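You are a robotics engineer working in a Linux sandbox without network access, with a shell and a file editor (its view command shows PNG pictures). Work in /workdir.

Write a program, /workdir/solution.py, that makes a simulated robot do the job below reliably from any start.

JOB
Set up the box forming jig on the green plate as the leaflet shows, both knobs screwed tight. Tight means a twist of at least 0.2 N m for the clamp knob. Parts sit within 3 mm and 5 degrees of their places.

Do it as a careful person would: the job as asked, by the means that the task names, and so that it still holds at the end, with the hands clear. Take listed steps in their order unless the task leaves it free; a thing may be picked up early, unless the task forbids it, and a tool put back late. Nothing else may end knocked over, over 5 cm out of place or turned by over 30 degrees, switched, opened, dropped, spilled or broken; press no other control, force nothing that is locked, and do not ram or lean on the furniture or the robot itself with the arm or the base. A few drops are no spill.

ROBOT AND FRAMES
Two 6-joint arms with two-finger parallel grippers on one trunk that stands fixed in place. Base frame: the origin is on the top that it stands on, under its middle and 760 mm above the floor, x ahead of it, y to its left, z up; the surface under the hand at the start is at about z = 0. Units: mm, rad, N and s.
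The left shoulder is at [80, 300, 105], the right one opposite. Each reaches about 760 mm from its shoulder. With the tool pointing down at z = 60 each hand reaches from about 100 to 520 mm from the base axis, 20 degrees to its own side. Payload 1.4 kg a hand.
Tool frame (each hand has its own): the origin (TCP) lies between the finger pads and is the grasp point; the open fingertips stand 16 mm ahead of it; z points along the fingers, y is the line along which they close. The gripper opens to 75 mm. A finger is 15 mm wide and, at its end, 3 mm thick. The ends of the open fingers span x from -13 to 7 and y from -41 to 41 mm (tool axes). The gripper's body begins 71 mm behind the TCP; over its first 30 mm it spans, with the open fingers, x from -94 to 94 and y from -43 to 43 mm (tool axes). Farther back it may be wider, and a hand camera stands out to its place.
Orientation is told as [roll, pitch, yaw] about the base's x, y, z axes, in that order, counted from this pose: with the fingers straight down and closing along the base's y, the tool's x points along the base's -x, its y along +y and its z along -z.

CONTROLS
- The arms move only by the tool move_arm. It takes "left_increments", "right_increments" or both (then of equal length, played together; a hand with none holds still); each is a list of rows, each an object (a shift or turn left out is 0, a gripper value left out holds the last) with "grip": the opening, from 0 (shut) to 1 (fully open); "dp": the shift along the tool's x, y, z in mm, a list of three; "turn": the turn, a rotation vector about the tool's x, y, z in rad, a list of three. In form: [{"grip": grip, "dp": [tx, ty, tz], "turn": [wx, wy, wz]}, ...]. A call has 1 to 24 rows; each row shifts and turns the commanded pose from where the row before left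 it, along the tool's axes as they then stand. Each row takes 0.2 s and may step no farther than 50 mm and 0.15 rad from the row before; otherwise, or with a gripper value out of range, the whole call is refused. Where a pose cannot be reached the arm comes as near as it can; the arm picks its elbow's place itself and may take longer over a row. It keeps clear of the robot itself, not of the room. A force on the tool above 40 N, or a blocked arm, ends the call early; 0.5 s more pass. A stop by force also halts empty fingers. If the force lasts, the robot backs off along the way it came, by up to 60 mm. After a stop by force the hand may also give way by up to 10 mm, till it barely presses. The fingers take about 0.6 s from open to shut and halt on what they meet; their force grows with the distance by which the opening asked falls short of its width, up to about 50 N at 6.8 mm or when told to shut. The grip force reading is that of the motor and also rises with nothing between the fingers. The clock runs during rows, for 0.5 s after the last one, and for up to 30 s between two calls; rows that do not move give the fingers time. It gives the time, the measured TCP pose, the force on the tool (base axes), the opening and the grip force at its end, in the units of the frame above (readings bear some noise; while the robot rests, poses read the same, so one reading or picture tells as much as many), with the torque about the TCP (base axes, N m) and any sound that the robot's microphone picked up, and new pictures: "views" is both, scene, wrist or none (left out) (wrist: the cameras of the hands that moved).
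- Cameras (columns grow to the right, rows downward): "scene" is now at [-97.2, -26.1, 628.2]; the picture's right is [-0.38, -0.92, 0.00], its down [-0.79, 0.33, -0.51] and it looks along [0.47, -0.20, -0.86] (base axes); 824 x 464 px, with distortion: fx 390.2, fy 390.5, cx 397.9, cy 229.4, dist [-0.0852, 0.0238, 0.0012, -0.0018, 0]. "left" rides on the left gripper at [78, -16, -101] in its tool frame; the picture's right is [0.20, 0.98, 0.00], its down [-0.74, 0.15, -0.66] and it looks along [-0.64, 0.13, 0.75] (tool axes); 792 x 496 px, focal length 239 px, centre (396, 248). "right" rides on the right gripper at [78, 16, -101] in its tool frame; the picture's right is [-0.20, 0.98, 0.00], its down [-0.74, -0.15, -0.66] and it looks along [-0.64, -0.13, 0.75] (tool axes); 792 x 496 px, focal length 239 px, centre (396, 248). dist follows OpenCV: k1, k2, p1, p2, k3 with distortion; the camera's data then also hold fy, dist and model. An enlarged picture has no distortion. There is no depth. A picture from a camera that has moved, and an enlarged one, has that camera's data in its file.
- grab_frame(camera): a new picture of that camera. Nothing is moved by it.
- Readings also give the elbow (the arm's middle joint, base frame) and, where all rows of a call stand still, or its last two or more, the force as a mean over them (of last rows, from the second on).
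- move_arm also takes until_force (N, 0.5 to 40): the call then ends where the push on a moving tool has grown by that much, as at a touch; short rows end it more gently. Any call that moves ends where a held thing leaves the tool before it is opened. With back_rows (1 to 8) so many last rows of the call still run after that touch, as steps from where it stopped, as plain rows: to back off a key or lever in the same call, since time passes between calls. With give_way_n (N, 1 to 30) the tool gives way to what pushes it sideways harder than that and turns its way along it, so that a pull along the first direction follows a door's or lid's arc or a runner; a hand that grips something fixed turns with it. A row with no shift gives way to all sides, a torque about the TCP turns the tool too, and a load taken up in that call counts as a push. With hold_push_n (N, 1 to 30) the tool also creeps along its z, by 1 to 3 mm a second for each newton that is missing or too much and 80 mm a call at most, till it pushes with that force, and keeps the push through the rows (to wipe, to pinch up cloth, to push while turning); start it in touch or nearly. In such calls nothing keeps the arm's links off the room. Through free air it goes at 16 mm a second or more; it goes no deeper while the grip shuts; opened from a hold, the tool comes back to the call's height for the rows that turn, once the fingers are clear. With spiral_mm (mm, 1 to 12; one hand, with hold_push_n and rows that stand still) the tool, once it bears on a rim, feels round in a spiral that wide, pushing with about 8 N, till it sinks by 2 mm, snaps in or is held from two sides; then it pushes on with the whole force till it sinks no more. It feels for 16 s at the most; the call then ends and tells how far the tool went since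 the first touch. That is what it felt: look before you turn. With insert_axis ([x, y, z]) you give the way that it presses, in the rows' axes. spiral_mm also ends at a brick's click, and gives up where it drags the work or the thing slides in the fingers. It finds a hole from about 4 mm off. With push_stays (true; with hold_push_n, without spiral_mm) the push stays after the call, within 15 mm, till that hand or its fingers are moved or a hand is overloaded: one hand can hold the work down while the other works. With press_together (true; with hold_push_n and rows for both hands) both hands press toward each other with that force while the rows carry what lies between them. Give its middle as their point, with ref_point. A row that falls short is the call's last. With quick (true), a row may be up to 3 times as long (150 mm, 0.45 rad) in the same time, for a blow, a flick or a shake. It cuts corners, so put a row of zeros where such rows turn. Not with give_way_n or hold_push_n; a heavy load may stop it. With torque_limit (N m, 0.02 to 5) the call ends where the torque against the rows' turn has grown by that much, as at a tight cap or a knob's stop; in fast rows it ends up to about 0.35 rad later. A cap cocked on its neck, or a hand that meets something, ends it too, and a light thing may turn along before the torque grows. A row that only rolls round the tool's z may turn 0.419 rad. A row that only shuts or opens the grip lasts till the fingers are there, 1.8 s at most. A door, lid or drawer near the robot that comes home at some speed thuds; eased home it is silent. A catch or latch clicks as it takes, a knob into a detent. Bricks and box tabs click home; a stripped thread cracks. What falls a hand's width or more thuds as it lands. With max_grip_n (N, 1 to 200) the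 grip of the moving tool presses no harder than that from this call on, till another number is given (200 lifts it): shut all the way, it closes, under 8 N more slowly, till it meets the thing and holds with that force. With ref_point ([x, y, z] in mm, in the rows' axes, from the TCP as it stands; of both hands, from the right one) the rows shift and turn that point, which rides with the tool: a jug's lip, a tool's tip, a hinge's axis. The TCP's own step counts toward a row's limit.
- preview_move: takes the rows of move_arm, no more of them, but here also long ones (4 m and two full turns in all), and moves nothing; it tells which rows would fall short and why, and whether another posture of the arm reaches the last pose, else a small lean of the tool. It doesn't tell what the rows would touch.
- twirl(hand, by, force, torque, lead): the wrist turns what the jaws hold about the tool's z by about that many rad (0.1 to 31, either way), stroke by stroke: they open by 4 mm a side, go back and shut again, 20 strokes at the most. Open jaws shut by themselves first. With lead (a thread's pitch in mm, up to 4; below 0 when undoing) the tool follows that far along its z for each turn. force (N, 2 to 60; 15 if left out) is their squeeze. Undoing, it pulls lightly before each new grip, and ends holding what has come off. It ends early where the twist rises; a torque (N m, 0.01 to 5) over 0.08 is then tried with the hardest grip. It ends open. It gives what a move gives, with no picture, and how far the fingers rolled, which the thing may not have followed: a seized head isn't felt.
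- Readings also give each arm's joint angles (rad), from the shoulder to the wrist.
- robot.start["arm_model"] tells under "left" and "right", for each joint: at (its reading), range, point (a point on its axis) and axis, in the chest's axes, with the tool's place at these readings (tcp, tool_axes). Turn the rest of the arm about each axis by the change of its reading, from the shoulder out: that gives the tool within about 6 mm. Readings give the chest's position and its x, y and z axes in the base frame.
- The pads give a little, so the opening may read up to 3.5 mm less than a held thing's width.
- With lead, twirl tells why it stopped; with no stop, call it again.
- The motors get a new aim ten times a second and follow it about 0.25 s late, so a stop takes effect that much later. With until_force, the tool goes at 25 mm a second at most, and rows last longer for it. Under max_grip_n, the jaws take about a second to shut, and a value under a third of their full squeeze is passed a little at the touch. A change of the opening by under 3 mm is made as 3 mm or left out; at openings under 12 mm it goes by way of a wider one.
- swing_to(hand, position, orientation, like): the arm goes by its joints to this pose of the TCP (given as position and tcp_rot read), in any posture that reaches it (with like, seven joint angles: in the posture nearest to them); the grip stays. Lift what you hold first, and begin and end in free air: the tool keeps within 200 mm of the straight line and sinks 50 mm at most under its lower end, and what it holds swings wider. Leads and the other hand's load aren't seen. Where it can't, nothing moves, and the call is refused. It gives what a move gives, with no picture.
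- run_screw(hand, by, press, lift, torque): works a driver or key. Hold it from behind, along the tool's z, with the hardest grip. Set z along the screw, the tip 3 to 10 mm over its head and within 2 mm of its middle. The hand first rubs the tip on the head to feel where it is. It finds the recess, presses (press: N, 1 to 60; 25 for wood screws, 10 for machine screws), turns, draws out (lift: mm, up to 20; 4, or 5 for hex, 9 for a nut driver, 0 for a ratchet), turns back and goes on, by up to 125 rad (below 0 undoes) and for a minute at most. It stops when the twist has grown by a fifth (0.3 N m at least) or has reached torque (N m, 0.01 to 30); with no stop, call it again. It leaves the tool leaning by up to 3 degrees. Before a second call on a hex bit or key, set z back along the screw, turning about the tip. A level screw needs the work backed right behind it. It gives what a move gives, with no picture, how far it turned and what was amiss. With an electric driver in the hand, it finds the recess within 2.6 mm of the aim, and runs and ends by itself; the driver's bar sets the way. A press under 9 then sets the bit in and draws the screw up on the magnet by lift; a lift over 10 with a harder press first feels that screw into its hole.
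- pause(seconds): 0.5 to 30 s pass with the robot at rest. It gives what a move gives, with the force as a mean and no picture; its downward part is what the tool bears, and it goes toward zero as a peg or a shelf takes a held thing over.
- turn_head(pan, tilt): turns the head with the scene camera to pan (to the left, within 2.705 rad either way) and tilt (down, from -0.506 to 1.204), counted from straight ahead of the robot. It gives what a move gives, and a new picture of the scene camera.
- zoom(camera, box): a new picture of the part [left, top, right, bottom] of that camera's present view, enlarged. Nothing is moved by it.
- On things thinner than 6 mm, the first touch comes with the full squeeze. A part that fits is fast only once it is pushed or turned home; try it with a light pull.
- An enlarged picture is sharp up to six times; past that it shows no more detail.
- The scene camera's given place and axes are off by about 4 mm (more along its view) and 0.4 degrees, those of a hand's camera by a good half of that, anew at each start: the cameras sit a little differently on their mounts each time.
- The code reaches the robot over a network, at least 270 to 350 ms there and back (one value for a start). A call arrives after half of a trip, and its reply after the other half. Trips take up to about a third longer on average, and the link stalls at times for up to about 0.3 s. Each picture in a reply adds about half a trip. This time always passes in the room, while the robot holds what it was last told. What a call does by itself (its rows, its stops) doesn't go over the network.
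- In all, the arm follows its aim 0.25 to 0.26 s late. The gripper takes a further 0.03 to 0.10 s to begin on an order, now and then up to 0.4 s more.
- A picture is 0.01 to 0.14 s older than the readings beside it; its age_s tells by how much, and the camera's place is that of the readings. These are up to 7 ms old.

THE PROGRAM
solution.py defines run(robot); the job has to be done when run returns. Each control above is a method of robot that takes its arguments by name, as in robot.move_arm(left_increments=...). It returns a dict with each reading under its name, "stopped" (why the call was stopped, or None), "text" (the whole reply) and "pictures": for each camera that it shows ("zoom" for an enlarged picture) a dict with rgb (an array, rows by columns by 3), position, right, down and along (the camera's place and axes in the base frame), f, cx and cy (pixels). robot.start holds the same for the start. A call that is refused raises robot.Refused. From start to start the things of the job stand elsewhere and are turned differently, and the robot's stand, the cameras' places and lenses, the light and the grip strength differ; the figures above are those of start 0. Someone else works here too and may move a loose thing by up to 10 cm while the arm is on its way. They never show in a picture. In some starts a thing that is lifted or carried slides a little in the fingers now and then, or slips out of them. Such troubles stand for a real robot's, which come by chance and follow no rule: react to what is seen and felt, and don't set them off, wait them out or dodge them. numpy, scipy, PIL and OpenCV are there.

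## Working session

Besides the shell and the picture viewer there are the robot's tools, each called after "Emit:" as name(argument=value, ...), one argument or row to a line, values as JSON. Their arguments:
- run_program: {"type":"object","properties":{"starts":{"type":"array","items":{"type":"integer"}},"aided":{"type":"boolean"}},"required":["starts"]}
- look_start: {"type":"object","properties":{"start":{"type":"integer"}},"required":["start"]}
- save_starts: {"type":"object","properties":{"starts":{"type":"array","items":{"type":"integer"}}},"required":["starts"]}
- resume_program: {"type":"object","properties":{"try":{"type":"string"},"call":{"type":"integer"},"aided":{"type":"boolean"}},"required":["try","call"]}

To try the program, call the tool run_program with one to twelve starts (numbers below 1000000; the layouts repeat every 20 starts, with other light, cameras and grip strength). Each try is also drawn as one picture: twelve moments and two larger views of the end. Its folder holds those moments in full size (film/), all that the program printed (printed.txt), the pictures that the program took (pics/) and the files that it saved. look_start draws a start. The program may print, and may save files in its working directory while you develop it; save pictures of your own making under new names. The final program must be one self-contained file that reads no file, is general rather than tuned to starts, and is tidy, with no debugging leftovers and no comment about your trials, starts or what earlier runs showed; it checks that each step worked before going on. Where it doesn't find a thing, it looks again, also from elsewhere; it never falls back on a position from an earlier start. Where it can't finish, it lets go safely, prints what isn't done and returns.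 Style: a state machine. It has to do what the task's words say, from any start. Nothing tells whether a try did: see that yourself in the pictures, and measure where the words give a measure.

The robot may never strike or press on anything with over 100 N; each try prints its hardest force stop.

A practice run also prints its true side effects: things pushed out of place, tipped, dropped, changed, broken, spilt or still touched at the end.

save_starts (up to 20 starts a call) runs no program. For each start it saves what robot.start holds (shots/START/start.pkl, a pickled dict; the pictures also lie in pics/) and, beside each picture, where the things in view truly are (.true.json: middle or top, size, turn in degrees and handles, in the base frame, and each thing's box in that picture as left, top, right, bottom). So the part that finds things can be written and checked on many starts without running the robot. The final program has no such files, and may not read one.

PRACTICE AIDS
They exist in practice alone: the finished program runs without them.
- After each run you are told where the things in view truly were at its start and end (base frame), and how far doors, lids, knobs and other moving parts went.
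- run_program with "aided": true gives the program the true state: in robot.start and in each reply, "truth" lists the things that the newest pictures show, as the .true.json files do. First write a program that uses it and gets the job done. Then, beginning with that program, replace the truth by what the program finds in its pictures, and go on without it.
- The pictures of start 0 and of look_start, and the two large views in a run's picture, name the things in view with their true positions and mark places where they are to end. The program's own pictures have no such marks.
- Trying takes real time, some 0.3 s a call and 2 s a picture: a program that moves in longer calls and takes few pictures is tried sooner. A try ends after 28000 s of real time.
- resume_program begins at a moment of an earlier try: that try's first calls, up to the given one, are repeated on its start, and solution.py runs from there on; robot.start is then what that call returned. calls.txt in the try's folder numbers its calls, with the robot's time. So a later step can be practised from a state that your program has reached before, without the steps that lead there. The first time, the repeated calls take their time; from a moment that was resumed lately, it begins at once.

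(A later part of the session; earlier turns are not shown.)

```bash
cd /workdir && wc -l src/* dev/*.py && cat src/i_job.py
```

```text
   117 src/a_geom.py
   281 src/b_shapes.py
   321 src/c_fit.py
   112 src/d_arm.py
   169 src/e_motion.py
   170 src/f_find.py
   113 src/g_plan.py
   251 src/h_bench.py
   350 src/i_job.py
    35 dev/base.py
    29 dev/col.py
    93 dev/dev.py
    34 dev/e1.py
    49 dev/e2.py
     7 dev/e3.py
     8 dev/e4.py
    21 dev/e5.py
    59 dev/exp1.py
    43 dev/exp2.py
    30 dev/exp3.py
    18 dev/exp4.py
    59 dev/exp5.py
    25 dev/explib.py
    34 dev/f1.py
     7 dev/f2.py
    53 dev/f3.py
    16 dev/f4.py
    18 dev/f5.py
    42 dev/geo.py
    34 dev/k1.py
     5 dev/k2.py
    16 dev/logw.py
     8 dev/m.py
    12 dev/mont.py
    69 dev/old_arm.py
    74 dev/rp.py
    24 dev/t1.py
     8 dev/t2.py
    27 dev/t3.py
     4 dev/t4.py
    49 dev/t5.py
    15 dev/t6.py
    24 dev/t7.py
     6 dev/t8.py
    39 dev/util.py
  2978 total


# ---------------------------------------------------------------- the job

class Job:
    """The state machine. Each state is a method that does one step, checks it and names the next state."""
    SETBACKS, TWIST, PITCH = 40, 0.36, 1.0

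    def __init__(self, robot):
        self.robot = robot
        self.arms = [Arm(robot, hand) for hand in HANDS]
        self.bench = Bench(robot, self.arms)
        self.state, self.plan, self.mapping = 'survey', None, np.eye(4)
        self.setbacks, self.head_view, self.searches, self.calibrated = 0, 0, 0, False

    def step(self):
        try:
            self.state = getattr(self, self.state)()
        except (Setback, self.robot.Refused, ValueError) as trouble:
            print('Setback in state %s: %s' % (self.state, trouble))
            self.setbacks += 1
            self.state = 'recover' if self.setbacks < self.SETBACKS else 'finish' if self.setbacks == self.SETBACKS else None

    def run(self):
        while self.state:
            self.step()
        undone = [slot.kind for slot in self.bench.slots if not slot.done]
        print('Not done: %s.' % ', '.join(undone) if undone else 'The jig is set up.')

    def make_way(self, arm=None):
        for other in self.arms:
            if other is not arm:
                other.park(self.bench.terrain())

    def look(self, arm, focus=None):
        view = self.bench.look(arm, focus)
        self.mapping = view.mapping
        return view

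    def goal(self, height):
        """The hand's pose that holds its load this high above the target."""
        plan = self.plan
        return self.mapping @ pose(None, plan.aside + UP * height) @ plan.target @ inverse(plan.arm.load.pose)

    def height(self):
        return self.plan.arm.pose[2, 3] - self.goal(0)[2, 3]

    def survey(self):
        self.make_way()
        self.head_view += 1
        self.bench.survey(self.head_view - 1)
        self.head_view = 0
        return 'choose' if self.calibrated else 'calibrate'

    def calibrate(self):
        """Each hand's camera sees the plate from two sides, which shows the errors of that arm."""
        for arm in self.arms:
            self.make_way(arm)
            way = self.bench.plate.pose[:2, 3] - arm.chain.foot[:2]
            place, good = arm.chain.foot[:2] + min(length(way), 390) * unit(way), 0
            for turn in (0, -0.8, 0.4, -0.4):
                arm.travel(hand_down(*place, 95, math.atan2(way[1], way[0]) + turn * arm.outward), self.bench.terrain())
                good += self.look(arm).shows(self.bench.plate)
                if good == 2:
                    break
            else:
                raise Setback('the %s hand does not see the plate' % arm.name)
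        self.calibrated = True
        return 'choose'

    def plan_for(self, part):
        """The next transfer of this part; where no slot is within easy reach, the plate's middle serves as a stage."""
        bench = self.bench
        others = Terrain([body for body in bench.loose if body is not part], floor=0)
        places = [(bench.plate.pose @ slot.frame, slot) for slot in bench.slots if slot.kind == part.kind and not slot.part]
        places = [place for place in places if others.gap(place[0], part.shape.points(), 3) > -3]
        source, terrain = bench.terrain(part, part), bench.terrain(part)
        plan = first_transfer(part, places, self.arms, source, terrain) if places else None
        if not plan or plan.cost > 8:
            middle = part.shape.corners.mean(0)
            for rest, x, yaw in itertools.product(RESTS[part.kind], (0, -45, 45), np.arange(12) * 30 * DEG):
                frame = bench.plate.pose @ flat(x, 0, PLATE_TOP, yaw) @ flat(*-carry(rest, middle)[:2]) @ rest
                if terrain.gap(raised(frame, 2), part.shape.points(), 7) > 0:
                    places.append((frame, None))
            plan = first_transfer(part, places, self.arms, source, terrain) if places else None
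        return plan if plan and plan.cost < np.inf else None

    def choose(self):
        open_slots = [slot for slot in self.bench.slots if not slot.done]
        if not open_slots:
            return 'inspect'
        kind = open_slots[0].kind
        if any(slot.part for slot in open_slots if slot.kind == kind):
            return 'tighten'
        parts = [part for part in self.bench.loose if part.kind == kind]
        plans = [plan for plan in map(self.plan_for, parts) if plan]
        if not plans:
            return 'search'
        self.plan = min(plans, key=lambda plan: plan.cost)
        return 'approach'

    def search(self):
        """Looks for a missing part from the head's other poses, then with the hands' cameras."""
        bench = self.bench
        kind = next(slot.kind for slot in bench.slots if not slot.done)
        bench.loose = [part for part in bench.loose if part.kind != kind]
        self.searches += 1
        if self.searches > 6:
            return 'finish'
        self.make_way()
        for number in (1, 2):
            finder = bench.scene(number)
            bench.spot(finder, bench.ghosts)
            if any(self.plan_for(part) for part in bench.loose if part.kind == kind):
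                return 'choose'
        bench.loose = [part for part in bench.loose if part.kind != kind]
        for arm, radius, bearing in itertools.product(self.arms, (330, 200), (-55, -10, 35)):
            bearing = (bearing + 11 * (self.searches % 3 - 1)) * DEG * arm.outward
            tool = flat(*arm.chain.foot, bearing) @ hand_down(radius, 0, 135)
            if arm.slack(tool) > arm.SLACK and bench.terrain().gap(tool, hand_points(arm.width), 12) > 6:
                self.make_way(arm)
                arm.travel(tool, bench.terrain())
                bench.spot_in(self.look(arm))
                if any(self.plan_for(part) for part in bench.loose if part.kind == kind):
                    return 'choose'
        bench.ghosts = []
        return 'survey'

    def approach(self):
        """Goes over the part and looks whether it still lies as planned."""
        bench, part = self.bench, self.plan.part
        for _ in range(4):
            arm = self.plan.arm
            self.make_way(arm)
            arm.grip(self.plan.width + PLAY)
            arm.travel(raised(self.plan.hover(part.pose), 5), bench.terrain())
            view = self.look(arm, part)
            if not view.confirms(part):
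                bench.find_again(view, part)
                if bench.missing(part.kind):
                    bench.ghosts.append(part.pose[:3, 3])
                    raise Setback('the %s is not where it was' % part.kind)
                return 'choose'
            part.trusted = True
            for other in [other for other in bench.loose if view.misses(other)]:
                if not bench.find_again(view, other):
                    bench.loose.append(other)
            for slot in bench.slots:
                if not slot.part and slot.holds(bench.plate, part):
                    bench.loose.remove(part)
                    slot.part, slot.done = part, not slot.twist
                    return 'choose'
            part.doubt, width = spread(1.5, 1.5, 2, 3), self.plan.width
            self.plan = self.plan_for(part)
            if not self.plan:
                raise Setback('the %s cannot be gripped' % part.kind)
            gap = difference(self.plan.hover(part.pose), arm.pose)
            if self.plan.arm is arm and self.plan.width == width and length(gap[:2]) < 15 and length(gap[3:]) < 25 * DEG:
                return 'grip'
        raise Setback('no grasp of the %s holds good' % part.kind)

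    def grip(self):
        plan, arm, part = self.plan, self.plan.arm, self.plan.part
        arm.settle(raised(self.mapping @ plan.hover(part.pose), -8), 1.2)
        if not self.look(arm, part).shows(part):
            raise Setback('the %s is not where it was' % part.kind)
        tool = self.mapping @ part.pose @ plan.grasp
        along = unit(UP - tool[:3, 1] * tool[2, 1])
        arm.shift(pose(None, along * 24) @ tool)
        arm.settle(tool, 1.0)
        arm.grip(0)
        if abs(arm.width - plan.width) > 4.5:
            raise Setback('the jaws have missed the %s' % part.kind)
        self.bench.loose.remove(part)
        offset = difference(inverse(arm.pose) @ tool, np.eye(4)) * [1, 0, 1, 0, 1, 0]
        arm.load, plan.source = Load(part, nudged(np.eye(4), offset) @ inverse(plan.grasp), arm.width), part.pose
        arm.shift(raised(arm.pose, LIFT))
        return 'carry'

    def carry(self):
        plan = self.plan
        plan.arm.travel(self.goal((plan.slot.entry if plan.slot else 15) + 12), self.bench.terrain())
        return 'aim'

    def aim(self):
        """Lines the part up just above its place, by pictures that show both."""
        plan, arm = self.plan, self.plan.arm
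        entry = plan.slot.entry if plan.slot else 10
        for _ in range(5):
            view = self.look(arm)
            if view.misses(*self.bench.jig()) and plan.slot:
                raise Setback('the plate is not where it was')
            if view.grasp_support < 0.4:
                raise Setback('the %s does not lie in the hand as it should' % plan.part.kind)
            gap = difference(self.goal(entry + 4), arm.pose)
            if length(gap[:2]) < 1.0 and abs(gap[2]) < 3 and length(gap[3:]) < 1.0 * DEG:
                break
            arm.settle(self.goal(entry + 4), 0.6)
        return 'thread' if plan.slot and plan.slot.twist else 'insert'

    def retry(self):
        """Rises from a place that the part did not enter, to aim again, from the second time on a little to one side."""
        plan = self.plan
        plan.arm.nudge(10)
        plan.arm.settle(self.goal(plan.slot.entry + 6), 2.0)
        plan.tries += 1
        plan.aside = circle(1.5 * (plan.tries > 1), 0, 4)[plan.tries % 4]
        if plan.tries > 5:
            raise Setback('the %s does not go in' % plan.part.kind)
        return 'aim'

    def insert(self):
        plan, arm = self.plan, self.plan.arm
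        entry = plan.slot.entry if plan.slot else 10
        for level in np.linspace(entry - 9, -3, math.ceil((entry - 6) / 11) + 1):
            arm.shift(self.goal(level), 4.0)
            if self.height() > max(level + 5.5, 1.5):
                arm.shift(self.goal(level), 4.0)
            if self.height() > max(level + 6, 3.0) and plan.slot:
                return 'retry'
            if plan.slot and plan.part.kind == 'former' and 0 < level < 12:
                self.centre()
        return 'release'

    def centre(self):
        """The former has play in its pocket, so it is lined up once more just above the plate."""
        arm = self.plan.arm
        for _ in range(3):
            self.look(arm)
            if length(difference(self.goal(0), arm.pose)[:2]) < 0.7:
                return
            arm.settle(self.goal(6), 0.6)

    def thread(self):
        """Presses the knob on its stud, turns it and tries by a light pull whether the thread has caught."""
        plan, arm = self.plan, self.plan.arm
        arm.shift(self.goal(plan.slot.entry - 8), 4.0)
        arm.shift(swivelled(arm.pose, -plan.slot.twist))
        pressed = self.height()
        arm.nudge(19)
        if self.height() > pressed + 2.5:
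            arm.nudge(5)
            arm.shift(swivelled(arm.pose, plan.slot.twist))
            return 'retry'
        arm.nudge(-10)
        plan.target = swivelled(raised(plan.target, plan.slot.entry - 1), -plan.slot.twist)
        return 'release'

    def release(self):
        plan, arm, part, bench = self.plan, self.plan.arm, self.plan.part, self.bench
        part.pose, part.doubt = plan.target, spread(2, 3, 3, 12 if part.kind == 'knob' else 3)
        bench.loose.append(part)
        arm.load = None
        arm.grip(arm.width + PLAY)
        arm.shift(raised(arm.pose, lift_for(part.shape, part.pose, arm.pose)))
        view = self.look(arm, part)
        if not view.shows(part):
            raise Setback('the %s is not where it was put' % part.kind)
        if plan.slot and plan.slot.holds(bench.plate, part):
            bench.loose.remove(part)
            plan.slot.part, plan.slot.done = part, not plan.slot.twist
            bench.ghosts = []
        elif plan.slot:
            raise Setback('the %s does not sit in its place' % part.kind)
        bench.check_jig(view)
        return 'choose'

    def tighten(self):
        """Runs a knob down its thread stroke by stroke, and twists it tight."""
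        bench = self.bench
        slot = next(slot for slot in bench.slots if slot.part and not slot.done)
        knob, seat, reach = slot.part, (bench.plate.pose @ slot.frame)[:3, 3], PINCHES['knob'][0][0][2] + 7.0
        arm, yaw, span = widest_stroke(self.arms, seat + UP * reach, bench.terrain(knob))
        self.make_way(arm)
        arm.grip(42)
        arm.travel(hand_down(*seat + UP * (reach + LIFT), yaw), bench.terrain())
        height, friction, stopped = knob.pose[2, 3] - seat[2], [0.05], False
        for stroke in range(30):
            if stroke % 4 == 0 or stopped:
                knob.pose, knob.doubt = flat(*seat + UP * height, yaw_of(knob.pose)), spread(0.5, 1.5, 0.5, 14)
                view = self.look(arm, knob)
                if view.misses(*bench.jig()) or view.misses(knob):
                    raise Setback('the knob is not on its stud')
                height = max(0, knob.pose[2, 3] - seat[2])
            start = self.mapping @ hand_down(*seat + UP * (reach + height), yaw)
            arm.settle(start, 1.2)
            arm.grip(0)
            if abs(arm.width - 26) > 3:
                raise Setback('the jaws have missed the knob')
            if stopped and self.twist(arm, np.median(friction)):
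                arm.grip(42)
                arm.shift(raised(arm.pose, LIFT))
                knob.pose = flat(*seat, yaw_of(knob.pose))
                slot.done = True
                return 'choose'
            sink = min(height, self.PITCH * span / (2 * math.pi))
            stopped = arm.shift(raised(swivelled(start, -span), -sink), torque_limit=0.25)
            if not stopped:
                friction.append(abs(arm.torque))
                height -= sink
            arm.grip(42)
            arm.shift(start)
        raise Setback('the knob does not get tight')

    def twist(self, arm, friction):
        """Turns on in small steps and tells whether the twist has grown enough beyond the joints' friction."""
        twists = []
        for _ in range(18):
            arm.play([{'turn': [0, 0, 0.06]}, {}, {}])
            twists.append(arm.torque - friction)
            if len(twists) > 1 and min(twists[-2:]) > self.TWIST:
                break
        arm.play([{'turn': [0, 0, -0.12]}])
        self.twists = twists
        return sorted(twists)[-2] > 0.27

    def recover(self):
        """Puts down what a hand still holds, opens the jaws, rises, and begins anew from a look at everything."""
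        for arm in self.arms:
            if arm.load and self.plan.slot:
                self.plan.target, self.plan.slot = self.plan.source, None
                arm.shift(raised(arm.pose, 15))
                return 'carry'
            if not arm.parked:
                self.let_go(arm)
        return 'survey'

    def let_go(self, arm):
        if arm.load:
            drop = self.bench.terrain().gap(arm.pose, carry(arm.load.pose, arm.load.shape.points()), 2)
            arm.load = None
            arm.shift(raised(arm.pose, -drop), 8.0)
        arm.grip(min(arm.width + PLAY, arm.OPEN))
        arm.play(arm.rows([arm.upward(arm.pose, max(arm.pose[2, 3], min(arm.pose[2, 3] + 50, 135)))], 20.0))

    def inspect(self):
        """With the hands clear, looks whether every part still sits in its place."""
        self.make_way()
        self.bench.survey(0)
        return 'finish' if all(slot.done for slot in self.bench.slots) else 'choose'

    def finish(self):
        for arm in self.arms:
            if not arm.parked:
                self.let_go(arm)
        self.make_way()


def run(robot):
    Job(robot).run()
```

```bash
cd /workdir && cat src/h_bench.py
```

```text
# ---------------------------------------------------------------- what is where

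SMALL = ('knob', 'stick')


class Part(Body):
    """A part is trusted once a hand's camera has shown it clearly or has found it by itself."""

    def __init__(self, kind, frame, doubt, trusted):
        super().__init__(SHAPES[kind], frame)
        self.kind, self.doubt, self.trusted = kind, doubt, trusted

    def level(self, limit):
        """A small part's tilt is hard to see; within this limit it is taken to lie on level ground."""
        middle = self.shape.corners.mean(0)
        for rest in RESTS[self.kind] if self.kind in SMALL else ():
            axis, wanted = self.pose[:3, 2], rest[2, 2]
            excess = math.acos(np.clip(axis[2], -1, 1)) - math.acos(wanted)
            if abs(excess) < limit:
                turned = rotation(unit(np.cross(axis, UP)) * excess) @ self.pose[:3, :3]
                self.pose = pose(turned, carry(self.pose, middle) - turned @ middle)


class Load(Body):
    """A part in a hand, with poses in the tool's frame: as it was taken, and as it was last seen."""

    def __init__(self, part, frame, width):
        super().__init__(part.shape, frame)
        self.kind, self.taken, self.width = part.kind, frame, width


class Slot:
    """A place in the jig, in the plate's frame. A part enters it at this height above its seat, a knob with a twist."""

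    def __init__(self, kind, frame, entry, twist=0.0):
        self.kind, self.frame, self.entry, self.twist = kind, frame, entry, twist
        self.part, self.done, self.queried = None, False, False

    def holds(self, plate, part):
        """Whether the part sits in its seat or, if it is a knob, on its thread."""
        local = inverse(plate.pose @ self.frame) @ part.pose
        turned = 0 if self.kind in SMALL else wrap(yaw_of(local), 2 * math.pi / SYMMETRY[self.kind])
        aside, height, tilt = {'knob': (4, self.entry + 4, 12), 'stick': (3, 4, 5)}.get(self.kind, (2.2, 2.5, 4))
        return part.kind == self.kind and length(local[:2, 3]) < aside and -4 < local[2, 3] < height \
            and tilt_of(local) < tilt * DEG and abs(turned) < 4 * DEG


def leaflet_slots():
    """The places of the parts, in the leaflet's order."""
    corners = ((87, 52), (-87, 52), (-87, -52), (87, -52))
    return [*(Slot('block', flat(*xy, PLATE_TOP, i * math.pi / 2), PIN_TOP - PLATE_TOP) for i, xy in enumerate(corners)),
            *(Slot('fence', flat(*xy, PLATE_TOP), STUD_TOP - PLATE_TOP) for xy in STUDS),
            *(Slot('knob', flat(*xy, PLATE_TOP + FENCE_TOP), STUD_TOP - PLATE_TOP - FENCE_TOP, 0.9) for xy in STUDS),
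            Slot('former', flat(0, 0, PLATE_TOP), BLOCK_TOP),
            Slot('stick', flat(*SOCKET, PLATE_TOP), SOCKET_TOP - PLATE_TOP)]


def enlarged(robot, camera, whole, points, factor):
    """Enlarged parts of a camera's present view, round points that are given in the camera's frame."""
    half = whole.size / (2 * factor)
    middles = np.clip(whole.project(np.asarray(points)), half, whole.size - half)
    return [robot.zoom(camera=camera, box=np.concatenate([middle - half, middle + half]).tolist())['pictures']['zoom']
            for middle in middles]


class View:
    """A picture from a hand's camera, with an enlarged part where it looks at something small."""

    def __init__(self, arm, focus):
        lens = arm.model.lens()
        self.arm, self.camera, self.pictures = arm, Body(None, arm.model.camera(arm.angles)), [arm.picture()]
        self.riders, self.fit, self.mapping = [Body(hand_shape(arm.width), inverse(lens))], None, np.eye(4)
        subject, eye = (arm.load, lens) if arm.load else (focus, self.camera.pose)
        if subject and subject.kind in SMALL:
            middle = carry(inverse(eye) @ subject.pose, subject.shape.corners.mean(0))
            factor = 4 if subject.kind == 'knob' else 2.5
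            self.pictures += map(Picture, enlarged(arm.robot, arm.name, self.pictures[0], [middle], factor))
        if arm.load:
            self.examine(arm.load, Body(None, lens))
            self.riders.append(Body(arm.load.shape, inverse(lens) @ arm.load.pose))

    def examine(self, load, lens):
        """Finds how the part lies in the hand, first near to how it was taken."""
        pitch, roll = {'knob': (0.7, 5), 'former': (0.8, 0.7)}.get(load.kind, (3, 1.2))
        fits = []
        for slide, swing in ((2.5, pitch), (7, 12)):
            body = Body(load.shape, load.taken)
            doubt = np.diag(np.array([slide, 1.2, slide, 0.7 * DEG, swing * DEG, roll * DEG]) ** 2)
            fit = Fit([(self.pictures[-1], lens)], [body], {body: levered(doubt, load.taken[:3, 3])}, (), self.riders)
            fits.append((fit.solve().support()[0] - 0.1 * len(fits), body.pose, fit))
            if fits[0][0] > 0.68:
                break
        self.grasp_support, load.pose, self.held = max(fits, key=lambda entry: entry[0])

    def shows(self, body, least=0.47):
        support, seen = self.fit.support(body)
        return support > least and seen > 15

    def confirms(self, part):
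        """A part that has been moved may still match in half of its lines, so more is asked of it here."""
        return self.shows(part, 0.47 if part.trusted else 0.58 if part.kind == 'knob' else 0.68)

    def misses(self, *bodies):
        support, seen = self.fit.support(*bodies)
        return support < 0.3 and seen > 50


class Bench:
    """The plate, the parts and the obstacles as they were last seen."""
    HEAD_VIEWS = ((-0.3, 1.0, [(280, 130), (280, -150), (280, -430)]),
                  (0.35, 1.0, [(200, 330), (420, 280), (150, 90), (400, 0)]),
                  (-0.8, 0.95, [(200, -580), (440, -520), (150, -200), (420, -250)]))

    def __init__(self, robot, arms):
        self.robot, self.arms = robot, arms
        self.slots, self.loose, self.plate, self.ghosts = leaflet_slots(), [], None, []
        self.fixed = [Body(stand_shape([arm.chain.foot for arm in arms]), np.eye(4))]

    def jig(self):
        return [self.plate] + [slot.part for slot in self.slots if slot.part] if self.plate else []

    def whole_jig(self):
        shape = Shape()
        for body in self.jig():
            shape.join(body.shape, inverse(self.plate.pose) @ body.pose)
        return Body(shape, self.plate.pose)

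    def move_jig(self, frame):
        change = frame @ inverse(self.plate.pose)
        for body in self.jig():
            body.pose = change @ body.pose

    def check_jig(self, view):
        """Each seated part that a hand's camera does not show is reason, once, for a new look from the head."""
        for slot in self.slots:
            if slot.part and not slot.queried and view.misses(slot.part):
                slot.queried = True
                raise Setback('a %s is not seen in its place' % slot.kind)

    def terrain(self, without=None, low=None):
        return Terrain([body for body in self.fixed + self.jig() + self.loose if body is not without], low)

    def missing(self, kind):
        return sum(slot.kind == kind and not slot.part for slot in self.slots) - sum(part.kind == kind for part in self.loose)

    def scene(self, number):
        """A finder for a large picture from the head."""
        pan, tilt, aims = self.HEAD_VIEWS[number % len(self.HEAD_VIEWS)]
        overview = self.robot.turn_head(pan=pan, tilt=tilt)['pictures']['scene']
        whole = Picture(overview)
        aims = carry(inverse(whole.told), [(x, y, BOARD_TOP) for x, y in aims])
        picture = mosaic(overview, enlarged(self.robot, 'scene', whole, aims, 2.45))
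        finder = Finder(picture, Body(None, picture.told))
        for body in self.fixed + [arm.body() for arm in self.arms]:
            finder.explain(body, covers=True)
        return finder

    def find_jig(self, finder):
        """Finds the plate with what it holds; as it lies flat, it also corrects the camera's pose."""
        views = [(finder.picture, finder.camera)]
        jig = self.whole_jig() if self.plate else Body(SHAPES['plate'], None)
        if not self.plate or Fit(views, [jig], {jig: spread(6, 2, 0.2, 2)}, finder.known).solve().support()[0] < 0.45:
            found = finder.find('plate', 1, jig.shape)
            if not found:
                return False
            jig.pose = found[0]
            finder.known.pop()
        jig.pose = flat(*jig.pose[:2, 3], 0, yaw_of(jig.pose))
        Fit(views, [jig], {finder.camera: spread(4, 6, 0.4, 0.4), jig: spread(10, 0.05, 0.01, 2)}, finder.known).solve(0)
        self.plate = self.plate or Body(SHAPES['plate'], jig.pose)
        self.move_jig(jig.pose)
        return True

    def survey(self, number):
        """Looks at everything anew from the head, with the arms out of the way."""
        finder = self.scene(number)
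        if not self.find_jig(finder):
            raise Setback('the plate is not in sight')
        if len(self.fixed) == 1:
            self.fixed += [Body(SHAPES['leaflet'], frame) for frame in finder.find('leaflet', 1)]
            finder.explain(self.fixed[-1], covers=True)
        seated = [slot for slot in self.slots if slot.part]
        if seated:
            doubts = {slot.part: spread(0.3, 0.3, 0.1, 0.3) for slot in seated}
            self.check = fit = Fit([(finder.picture, finder.camera)], self.jig(), doubts, finder.known).solve(0)
            for slot in seated:
                support, seen = fit.support(slot.part)
                if support < 0.3 and seen > 20:
                    slot.part, slot.done = None, False
        self.loose = []
        self.spot(finder, self.ghosts)

    def spot(self, finder, ghosts=(), near=False):
        """Looks for the parts that are missing."""
        for body in self.jig() + self.loose:
            finder.explain(body)
        ground = Terrain(self.jig(), floor=0)
        for kind in ('former', 'stick', 'block', 'fence', 'knob'):
            if self.missing(kind) > 0:
                for frame in finder.find(kind, self.missing(kind), None, ground, ghosts):
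                    sight = np.append(unit(finder.camera.pose[:3, 3] - frame[:3, 3]) * 5, [0, 0, 0])
                    doubt = spread(3, 2, 4, 12 if kind == 'knob' else 4) + np.outer(sight, sight)
                    self.loose.append(Part(kind, frame, doubt, near))
                    self.loose[-1].level(15 * DEG)
                    self.loose[-1].quality = finder.qualities.pop(0)

    def spot_in(self, view):
        if any(self.missing(kind) > 0 for kind in PINCHES):
            finder = Finder(view.pictures[0], view.camera)
            for body in self.fixed + [Body(rider.shape, view.camera.pose @ rider.pose) for rider in view.riders]:
                finder.explain(body, covers=True)
            self.spot(finder, near=True)

    def find_again(self, view, part):
        """Gives up a loose part's pose and looks for it all over a hand's view."""
        self.loose.remove(part)
        missing = self.missing(part.kind)
        self.spot_in(view)
        return self.missing(part.kind) < missing

    def look(self, arm, focus=None):
        """Fits what a hand's camera shows. The view's mapping leads from the bench's poses to where that arm finds them."""
        view = View(arm, focus)
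        camera, views = view.camera, [(picture, view.camera) for picture in view.pictures]
        near = [part for part in self.loose if length(part.pose[:3, 3] - arm.pose[:3, 3]) < 200 or part is focus]
        bodies, others = self.jig() + near, [part for part in self.loose if part not in near]
        doubts = {camera: arm.model.camera_doubt(arm.angles)}
        rough = Fit(views[:1], self.jig(), dict(doubts), self.loose, view.riders)
        doubts.update({part: part.doubt for part in near})
        doubts.update({part: spread(0.5, 0.2, 0.2, 0.7) for part in self.jig()[1:] if part is not focus})
        if focus:
            doubts[focus] = focus.doubt
        view.fit = Fit(views, bodies, doubts, others, view.riders)
        support, seen = rough.solve().support()
        if support < 0.45 or seen < 40:
            camera.pose = rough.origin[0]
        for part in near + [focus] * (focus not in near + [None]):
            blockers = [body for body in bodies if body is not part]
            Fit(views[-1:] if part is focus else views[:1], [part], {part: part.doubt}, blockers, view.riders).solve()
        view.fit.solve(0)
        if view.shows(self.plate) and view.fit.support(self.plate)[1] > 60:
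            arm.model.learn(arm.model.camera, arm.angles, camera.pose, view.fit.covariance(camera))
        for body, origin in zip(view.fit.free[1:], view.fit.origin[1:]):
            if not view.shows(body):
                body.pose = origin
        if focus:
            focus.level(4 * DEG)
        view.mapping = arm.model.camera(arm.angles) @ inverse(camera.pose)
        return view
```

```bash
cd /workdir && cat src/a_geom.py src/b_shapes.py
```

```text
"""Sets up the box forming jig: corner blocks, side fences, clamp knobs, former block, creasing stick.

Every part is found by fitting its model to the pictures. The hand cameras tell where a hand truly is
and how it holds a part. A state machine takes the parts in the leaflet's order and checks each step.
Units are mm, rad, N and s; a pose is a 4 x 4 matrix.
"""
import functools
import itertools
import math

import cv2
import numpy as np
from scipy.linalg import block_diag
from scipy.spatial import ConvexHull
from scipy.spatial.transform import Rotation

DEG = math.pi / 180
DOWN = np.diag([-1.0, 1.0, -1.0])
UP = np.array([0.0, 0.0, 1.0])
HANDS = ('left', 'right')


# ---------------------------------------------------------------- poses

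def rotation(vector):
    return cv2.Rodrigues(np.asarray(vector, float))[0]


def rotation_vector(matrix):
    return Rotation.from_matrix(matrix).as_rotvec()


def upright(matrix):
    """The rotation nearest to a matrix of rounded numbers."""
    left, _, right = np.linalg.svd(np.asarray(matrix, float))
    return left @ right


def pose(matrix=None, place=(0, 0, 0)):
    result = np.eye(4)
    if matrix is not None:
        result[:3, :3] = matrix
    result[:3, 3] = place
    return result


def flat(x, y, z=0.0, yaw=0.0):
    return pose(rotation([0, 0, yaw]), [x, y, z])


def hand_down(x, y, z, yaw=0.0):
    return flat(x, y, z, yaw) @ pose(DOWN)


def inverse(frame):
    return pose(frame[:3, :3].T, -frame[:3, :3].T @ frame[:3, 3])


def carry(frame, points):
    return np.asarray(points, float) @ frame[:3, :3].T + frame[:3, 3]


def nudged(frame, twist):
    """The pose shifted by twist[:3] and turned about its own origin by twist[3:], in the outer axes."""
    return pose(rotation(twist[3:]) @ frame[:3, :3], frame[:3, 3] + twist[:3])


def raised(frame, height):
    return pose(frame[:3, :3], frame[:3, 3] + UP * height)


def swivelled(frame, angle):
    return nudged(frame, np.array([0, 0, 0, 0, 0, angle]))


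def difference(frame, origin):
    """The twist that nudges origin to frame."""
    return np.concatenate([frame[:3, 3] - origin[:3, 3], rotation_vector(frame[:3, :3] @ origin[:3, :3].T)])


def between(start, end, share):
    return nudged(start, difference(end, start) * share)


def yaw_of(frame):
    return math.atan2(frame[1, 0], frame[0, 0])


def tilt_of(frame):
    return math.acos(np.clip(frame[2, 2], -1, 1))


def wrap(angle, period=2 * math.pi):
    return (angle + period / 2) % period - period / 2


def length(vector):
    return float(np.linalg.norm(vector))


def unit(vectors):
    vectors = np.asarray(vectors, float)
    return vectors / np.maximum(np.linalg.norm(vectors, axis=-1, keepdims=True), 1e-9)


def spread(xy, z, tilt, yaw):
    """Covariance of a twist from deviations in mm and degrees."""
    return np.diag(np.array([xy, xy, z, tilt * DEG, tilt * DEG, yaw * DEG]) ** 2)


def levered(doubt, lever):
    """The covariance of the same twist, told for a point at the end of this lever."""
    mapping = np.eye(6)
    mapping[:3, 3:] = np.cross(lever, np.eye(3))
    return mapping @ doubt @ mapping.T


# ---------------------------------------------------------------- models of the things

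# For each colour, one or more ranges of hue (degrees), saturation and the logarithm of brightness.
ANY = (-180, 540)
COLOURS = {'green': [((115, 170), (0.15, 0.6), (3.3, 5.4))],
           'orange': [((10, 28), (0.3, 0.9), (3.2, 5.6))],
           'blue': [((190, 222), (0.15, 0.55), (4.7, 5.6))],
           'red': [((-9, 9), (0.4, 1), (3.7, 5.6))],
           'yellow': [((35, 56), (0.5, 1), (3.5, 5.6))],
           'bright': [(ANY, (0, 0.13), (4.6, 5.6))],
           'paper': [(ANY, (0, 0.2), (4.85, 5.6))],
           'dark': [(ANY, (0, 0.17), (0, 4.5)), (ANY, (0, 0.36), (0, 3.8))],
           'hole': [(ANY, (0, 1), (0, 4.2))]}


def lattice(x, y, z):
    return np.stack(np.meshgrid(x, y, z), -1).reshape(-1, 3).astype(float)


def circle(radius, z, count):
    turns = np.arange(count) * 2 * math.pi / count
    return np.column_stack([radius * np.cos(turns), radius * np.sin(turns), np.full(count, z)])


class Shape:
    """Convex solids, which hide what lies behind them, and the lines and spots of colour that a camera can see."""

    def __init__(self):
        self.solids, self.corners, self.lathes = [], np.zeros((0, 3)), []
        self.lines, self.spots = np.zeros((0, 14)), np.zeros((0, 7))

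    def solid(self, points):
        points = np.asarray(points, float)
        middle = points.mean(0)
        planes = np.unique(ConvexHull(points).equations.round(5), axis=0)
        self.solids.append((planes, middle, np.linalg.norm(points - middle, axis=1).max(), points))
        self.corners = np.concatenate([self.corners, points])

    def box(self, x, y, z):
        self.solid([(a, b, c) for a in x for b in y for c in z])

    def post(self, x, y, radius, z):
        self.solid(np.concatenate([circle(radius, height, 12) + [x, y, 0] for height in z]))

    def add(self, points, directions, faces, weight, stripe=0.0):
        columns = [points, directions, [stripe, weight], faces[0], faces[1]]
        columns = [np.broadcast_to(column, (len(points), np.shape(column)[-1])) for column in columns]
        self.lines = np.concatenate([self.lines, np.concatenate(columns, 1)])

    def line(self, start, end, faces, weight=1.0, stripe=0.0, pitch=3.0):
        start, end = np.asarray(start, float), np.asarray(end, float)
        count = max(2, round(length(end - start) / pitch))
        shares = (np.arange(count) + 1.0) / (count + 1)
        self.add(start + shares[:, None] * (end - start), unit(end - start), faces, weight, stripe)

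    def ring(self, x, y, z, radius, facing=1, weight=1.0, wall=False, pitch=2.0):
        out = circle(1, 0, max(12, round(2 * math.pi * radius / pitch)))
        self.add([x, y, z] + radius * out, np.cross(UP, out), (UP * facing, out if wall else UP * facing), weight)

    def prism(self, outline, low, high, weights=(1.0, 1.0, 1.0), pitch=3.0):
        """The top, upright and bottom edges of an outline that runs anticlockwise."""
        outline = [np.array([x, y, 0.0]) for x, y in outline]
        sides = [unit(np.cross(b - a, UP)) for a, b in zip(outline, outline[1:] + outline[:1])]
        for i, (a, b) in enumerate(zip(outline, outline[1:] + outline[:1])):
            edges = ((a + UP * high, b + UP * high, UP), (a + UP * low, a + UP * high, sides[i - 1]),
                     (a + UP * low, b + UP * low, -UP))
            for (start, end, other), weight in zip(edges, weights):
                if weight:
                    self.line(start, end, (sides[i], other), weight, pitch=pitch)

    def lathe(self, x, y, profile, weight=1.0):
        """A turned surface given as (z, radius) pairs; its outline depends on the viewpoint."""
        for (z0, r0), (z1, r1) in zip(profile, profile[1:]):
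            count = max(1, round(math.hypot(z1 - z0, r1 - r0) / 2.0))
            for share in (np.arange(count) + 0.5) / count:
                self.lathes.append((x, y, z0 + share * (z1 - z0), r0 + share * (r1 - r0), (r1 - r0) / (z1 - z0), weight))

    def paint(self, colour, points, normals):
        points = np.asarray(points, float)
        columns = [points, np.broadcast_to(normals, points.shape), np.full((len(points), 1), list(COLOURS).index(colour))]
        self.spots = np.concatenate([self.spots, np.concatenate(columns, 1)])

    def paint_round(self, colour, radius, heights):
        points = np.concatenate([circle(radius, z, 10) for z in heights])
        self.paint(colour, points, unit(points * [1, 1, 0]))

    def points(self):
        return np.concatenate([self.corners, self.lines[::3, :3]])

    def outermost(self):
        return self.corners[ConvexHull(self.corners).vertices]

    def colour(self):
        return np.bincount(self.spots[:, 6].astype(int)).argmax()

    def join(self, other, frame, weight=1.0):
        """Adds another shape at this pose, which must be upright if that shape has turned surfaces."""
        for _, _, _, points in other.solids:
            self.solid(carry(frame, points))
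        lines, spots = other.lines.copy(), other.spots.copy()
        for table, vectors in ((lines, (3, 8, 11)), (spots, (3,))):
            table[:, :3] = carry(frame, table[:, :3])
            for i in vectors:
                table[:, i:i + 3] = table[:, i:i + 3] @ frame[:3, :3].T
        lines[:, 7] *= weight
        self.lines, self.spots = np.concatenate([self.lines, lines]), np.concatenate([self.spots, spots])
        self.lathes += [(*carry(frame, row[:3]), row[3], row[4], row[5] * weight) for row in other.lathes]

    def lines_from(self, eye):
        """Rows of point, direction, stripe width and weight of the lines that face the eye."""
        toward = unit(eye - self.lines[:, :3])
        facing = np.maximum((toward * self.lines[:, 8:11]).sum(1), (toward * self.lines[:, 11:14]).sum(1))
        result = [self.lines[facing > 0.08, :8]]
        if self.lathes:
            x, y, z, radius, slope, weight = np.array(self.lathes).T
            cosine = (radius + slope * (eye[2] - z)) / np.maximum(np.hypot(eye[0] - x, eye[1] - y), 1e-6)
            for side in (-1, 1):
                turn = np.arctan2(eye[1] - y, eye[0] - x) + side * np.arccos(np.clip(cosine, -1, 1))
                out = np.stack([np.cos(turn), np.sin(turn), 0 * turn], 1)
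                points = np.stack([x, y, z], 1) + radius[:, None] * out
                way = unit(np.cross(out - slope[:, None] * UP, eye - points))
                result.append(np.column_stack([points, way, 0 * z, weight])[np.abs(cosine) < 0.97])
        return np.concatenate(result)


def rectangle(x, y):
    return [(-x, -y), (x, -y), (x, y), (-x, y)]


BOARD_TOP, PLATE_TOP, BLOCK_TOP, FENCE_TOP = 8.0, 8.0, 30.0, 24.0
PINS = [(a * x, b * y) for x, y in ((75, 65), (100, 40), (40, 71)) for a in (-1, 1) for b in (-1, 1)]
STUDS = [(0, -71), (0, 71)]
SOCKET = (123.6, 0)
PIN_TOP, STUD_TOP, SOCKET_TOP = 22.6, 38.5, 32.6


def plate_shape():
    shape = Shape()
    shape.box((-137, 137), (-90, 90), (0, PLATE_TOP - 0.5))
    shape.prism(rectangle(136.8, 89.7), 0, PLATE_TOP - 0.7, (0.5, 0, 0), pitch=6)
    marks = [(x, y, PLATE_TOP) for x, y in rectangle(88.7, 53.7)]
    for start, end in zip(marks, marks[1:] + marks[:1]):
        shape.line(start, end, (UP, UP), 1.5, stripe=1.5)
    shape.post(*SOCKET, 12, (PLATE_TOP, SOCKET_TOP - 0.3))
    shape.ring(*SOCKET, SOCKET_TOP, 12.05, wall=True)
    shape.ring(*SOCKET, SOCKET_TOP, 8.6)
    for places, top in ((PINS, PIN_TOP), (STUDS, STUD_TOP)):
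        for x, y in places:
            shape.ring(x, y, top, 1.95)
            shape.lathe(x, y, [(PLATE_TOP + 2, 2.85), (top - 5, 2.85)], 0.5)
            shape.post(x, y, 2.6, (PLATE_TOP, top - 0.5))
    shape.paint('green', lattice([-130, -115, 115, 130], [-82, -55, -28, 28, 55, 82], [PLATE_TOP]), UP)
    shape.paint('green', lattice([-60, 0, 60], [-30, 30], [PLATE_TOP]), UP)
    shape.paint('yellow', circle(10.3, SOCKET_TOP, 10) + [*SOCKET, 0], UP)
    return shape


def block_shape():
    shape = Shape()
    shape.box((-21.7, 21.7), (4.3, 21.7), (0, BLOCK_TOP - 0.3))
    shape.box((4.3, 21.7), (-21.7, 21.7), (0, BLOCK_TOP - 0.3))
    outer, inner = 21.76, 4.2
    outline = [(outer, -outer), (outer, outer), (-outer, outer), (-outer, inner), (inner, inner), (inner, -outer)]
    shape.prism(outline, 0, BLOCK_TOP, (1, 0.7, 0.5), pitch=2.5)
    for x, y in ((-12, 13), (13, -12)):
        shape.ring(x, y, BLOCK_TOP, 3.75)
        shape.ring(x, y, 0, 3.75, -1)
    for swap in ([0, 1, 2], [1, 0, 2]):
        for z, facing in ((0, -1), (BLOCK_TOP, 1)):
            shape.paint('orange', lattice([-19, -4, 6, 18], [7, 19], [z])[:, swap], UP * facing)
            shape.paint('hole', np.array([[-12, 13, z]] * 2)[:, swap], UP * facing)
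        for points, normal in ((lattice([-18, 0, 18], [22], [5, 25]), [0, 1, 0]),
                               (lattice([-18, -4], [4], [5, 25]), [0, -1, 0]), (lattice([-22], [13], [5, 25]), [-1, 0, 0])):
            shape.paint('orange', points[:, swap], np.array(normal)[swap])
    return shape


def fence_shape():
    shape = Shape()
    shape.box((-57.7, 57.7), (-14.7, 14.7), (0, FENCE_TOP - 0.3))
    shape.prism(rectangle(57.9, 14.82), 0, FENCE_TOP - 0.2, (1, 0.5, 0.3))
    for x in (-40, 0, 40):
        shape.ring(x, 0, FENCE_TOP, 3.73)
        shape.paint('hole', [(x, 0, FENCE_TOP)] * 3, UP)
    shape.paint('bright', lattice([-53, -30, -10, 10, 30, 53], [-10, 10], [FENCE_TOP]), UP)
    for side in (-1, 1):
        shape.paint('bright', lattice([-50, 0, 50], [15 * side], [12]), [0, side, 0])
    return shape


def knob_shape():
    shape = Shape()
    shape.post(0, 0, 12, (8, 20))
    shape.post(0, 0, 8, (0, 8))
    turns = np.arange(48) * math.pi / 24
    radius = 12.92 - 0.6 * np.cos(8 * turns)
    out = np.stack([np.cos(turns), np.sin(turns), 0 * turns], 1)
    way = unit(np.cross(UP, out) * radius[:, None] + out * (4.8 * np.sin(8 * turns))[:, None])
    for z, facing, weight in ((20.2, 1, 1.0), (7.5, -1, 0.7)):
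        shape.add(out * radius[:, None] + UP * z, way, (UP * facing, np.cross(way, UP)), weight)
    shape.lathe(0, 0, [(0, 8.6), (8, 8.6)])
    shape.lathe(0, 0, [(9, 13.2), (19, 13.2)], 0.6)
    shape.ring(0, 0, 0, 8.6, -1, wall=True)
    shape.paint('dark', np.concatenate([circle(10.5, 20.2, 10), circle(5, 20.2, 4)]), UP)
    shape.paint('dark', np.concatenate([circle(11, 7.5, 8), circle(6, 0, 6)]), -UP)
    shape.paint_round('dark', 12.5, [14])
    shape.paint_round('dark', 8.6, [2])
    return shape


def former_shape():
    shape = Shape()
    shape.box((-88.4, 88.4), (-53.4, 53.4), (0, 17.7))
    shape.prism(rectangle(88.65, 53.65), 0, 18.0, (1, 0.5, 0.5), pitch=4)
    shape.box((-37, 37), (-9.4, 9.4), (18, 49))
    shape.prism(rectangle(37.4, 9.8), 18.2, 49.4, (0.3, 0.2, 0.5), pitch=4)
    shape.paint('blue', lattice([-82, -60, 60, 82], [-47, -16, 16, 47], [18]), UP)
    shape.paint('red', lattice(np.linspace(-32, 32, 5), [-4, 4], [50]), UP)
    return shape


def stick_shape():
    shape = Shape()
    shape.post(0, 0, 7, (2, 76))
    shape.post(0, 0, 9.3, (76, 98))
    shape.lathe(0, 0, [(6, 7.75), (70, 7.75), (74, 9.1), (77, 10.1), (94, 10.3), (97, 10), (99.5, 7.9), (101, 5.9),
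                       (103.3, 0.1)])
    shape.paint_round('yellow', 5.5, [10, 28, 40, 52, 64])
    shape.paint_round('yellow', 8, [80, 97])
    return shape


def leaflet_shape():
    """A sheet that leans back, away from its lower edge."""
    sheet, shape, leaning = Shape(), Shape(), pose(rotation([0, -60 * DEG, 0])) @ flat(153, 0)
    sheet.prism(rectangle(153, 214), -1, 0, (1, 0, 0), pitch=8)
    sheet.paint('paper', lattice([-135, -70, -10, 50, 100], np.linspace(-200, 200, 9), [0]), UP)
    shape.join(sheet, leaning)
    shape.solid([*carry(leaning, lattice([-153, 153], [-214, 214], [-0.5])), *lattice([190], [-214, 214], [0])])
    return shape


SHAPES = {'plate': plate_shape(), 'block': block_shape(), 'fence': fence_shape(), 'knob': knob_shape(),
          'former': former_shape(), 'stick': stick_shape(), 'leaflet': leaflet_shape()}


def stand_shape(feet):
    """The head's pole and the feet of the arms."""
    shape = Shape()
    shape.post(0, 0, 55, (0, 25))
    shape.solid([*circle(30, 0, 12), *circle(30, 300, 12) - [100, 0, 0]])
    for x, y, _ in feet:
        shape.box((x - 38, x + 38), (y - 102, y + 102), (0, 12))
        shape.post(x, y, 46, (0, 130))
    return shape


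def finger_points(opening, side):
    z = np.array([16, 12, 8, 4, 0, -5, -11, -18, -26, -35, -45, -55, -66])
    back, thick = np.interp(-z, [-16, 43, 66], [-7, -49, -70]), np.interp(-z, [-16, 11, 55], [3, 9, 27])
    return np.concatenate([np.column_stack([7 + share * (back - 7), side * (opening / 2 + outer * thick), z])
                           for share in np.linspace(0, 1, 5) for outer in (0, 1)])


def hand_points(opening):
    """Points all over the fingers, the gripper's body, its camera and the wrist, in the tool's frame."""
    wide = max(45, opening / 2 + 29)
    rings = [circle(radius, z, 16) - [44, 0, 0] for radius, z in ((50, -100), (70, -145), (70, -200))]
    return np.concatenate([finger_points(opening, -1), finger_points(opening, 1), *rings,
                           lattice(np.linspace(-94, 10, 9), np.linspace(-wide, wide, 9), [-67]),
                           lattice(np.linspace(20, 102, 6), np.linspace(-32, 32, 5), [-90])])


def hand_shape(opening):
    """What the hand hides from its own camera."""
    shape = Shape()
    for side in (-1, 1):
        shape.solid(np.concatenate([finger_points(opening + wider, side) for wider in (-1.5, 4)]) + [0.5, 0, 1.5])
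    shape.box((-94, 11), (-opening / 2 - 32, opening / 2 + 32), (-170, -66))
    return shape
```

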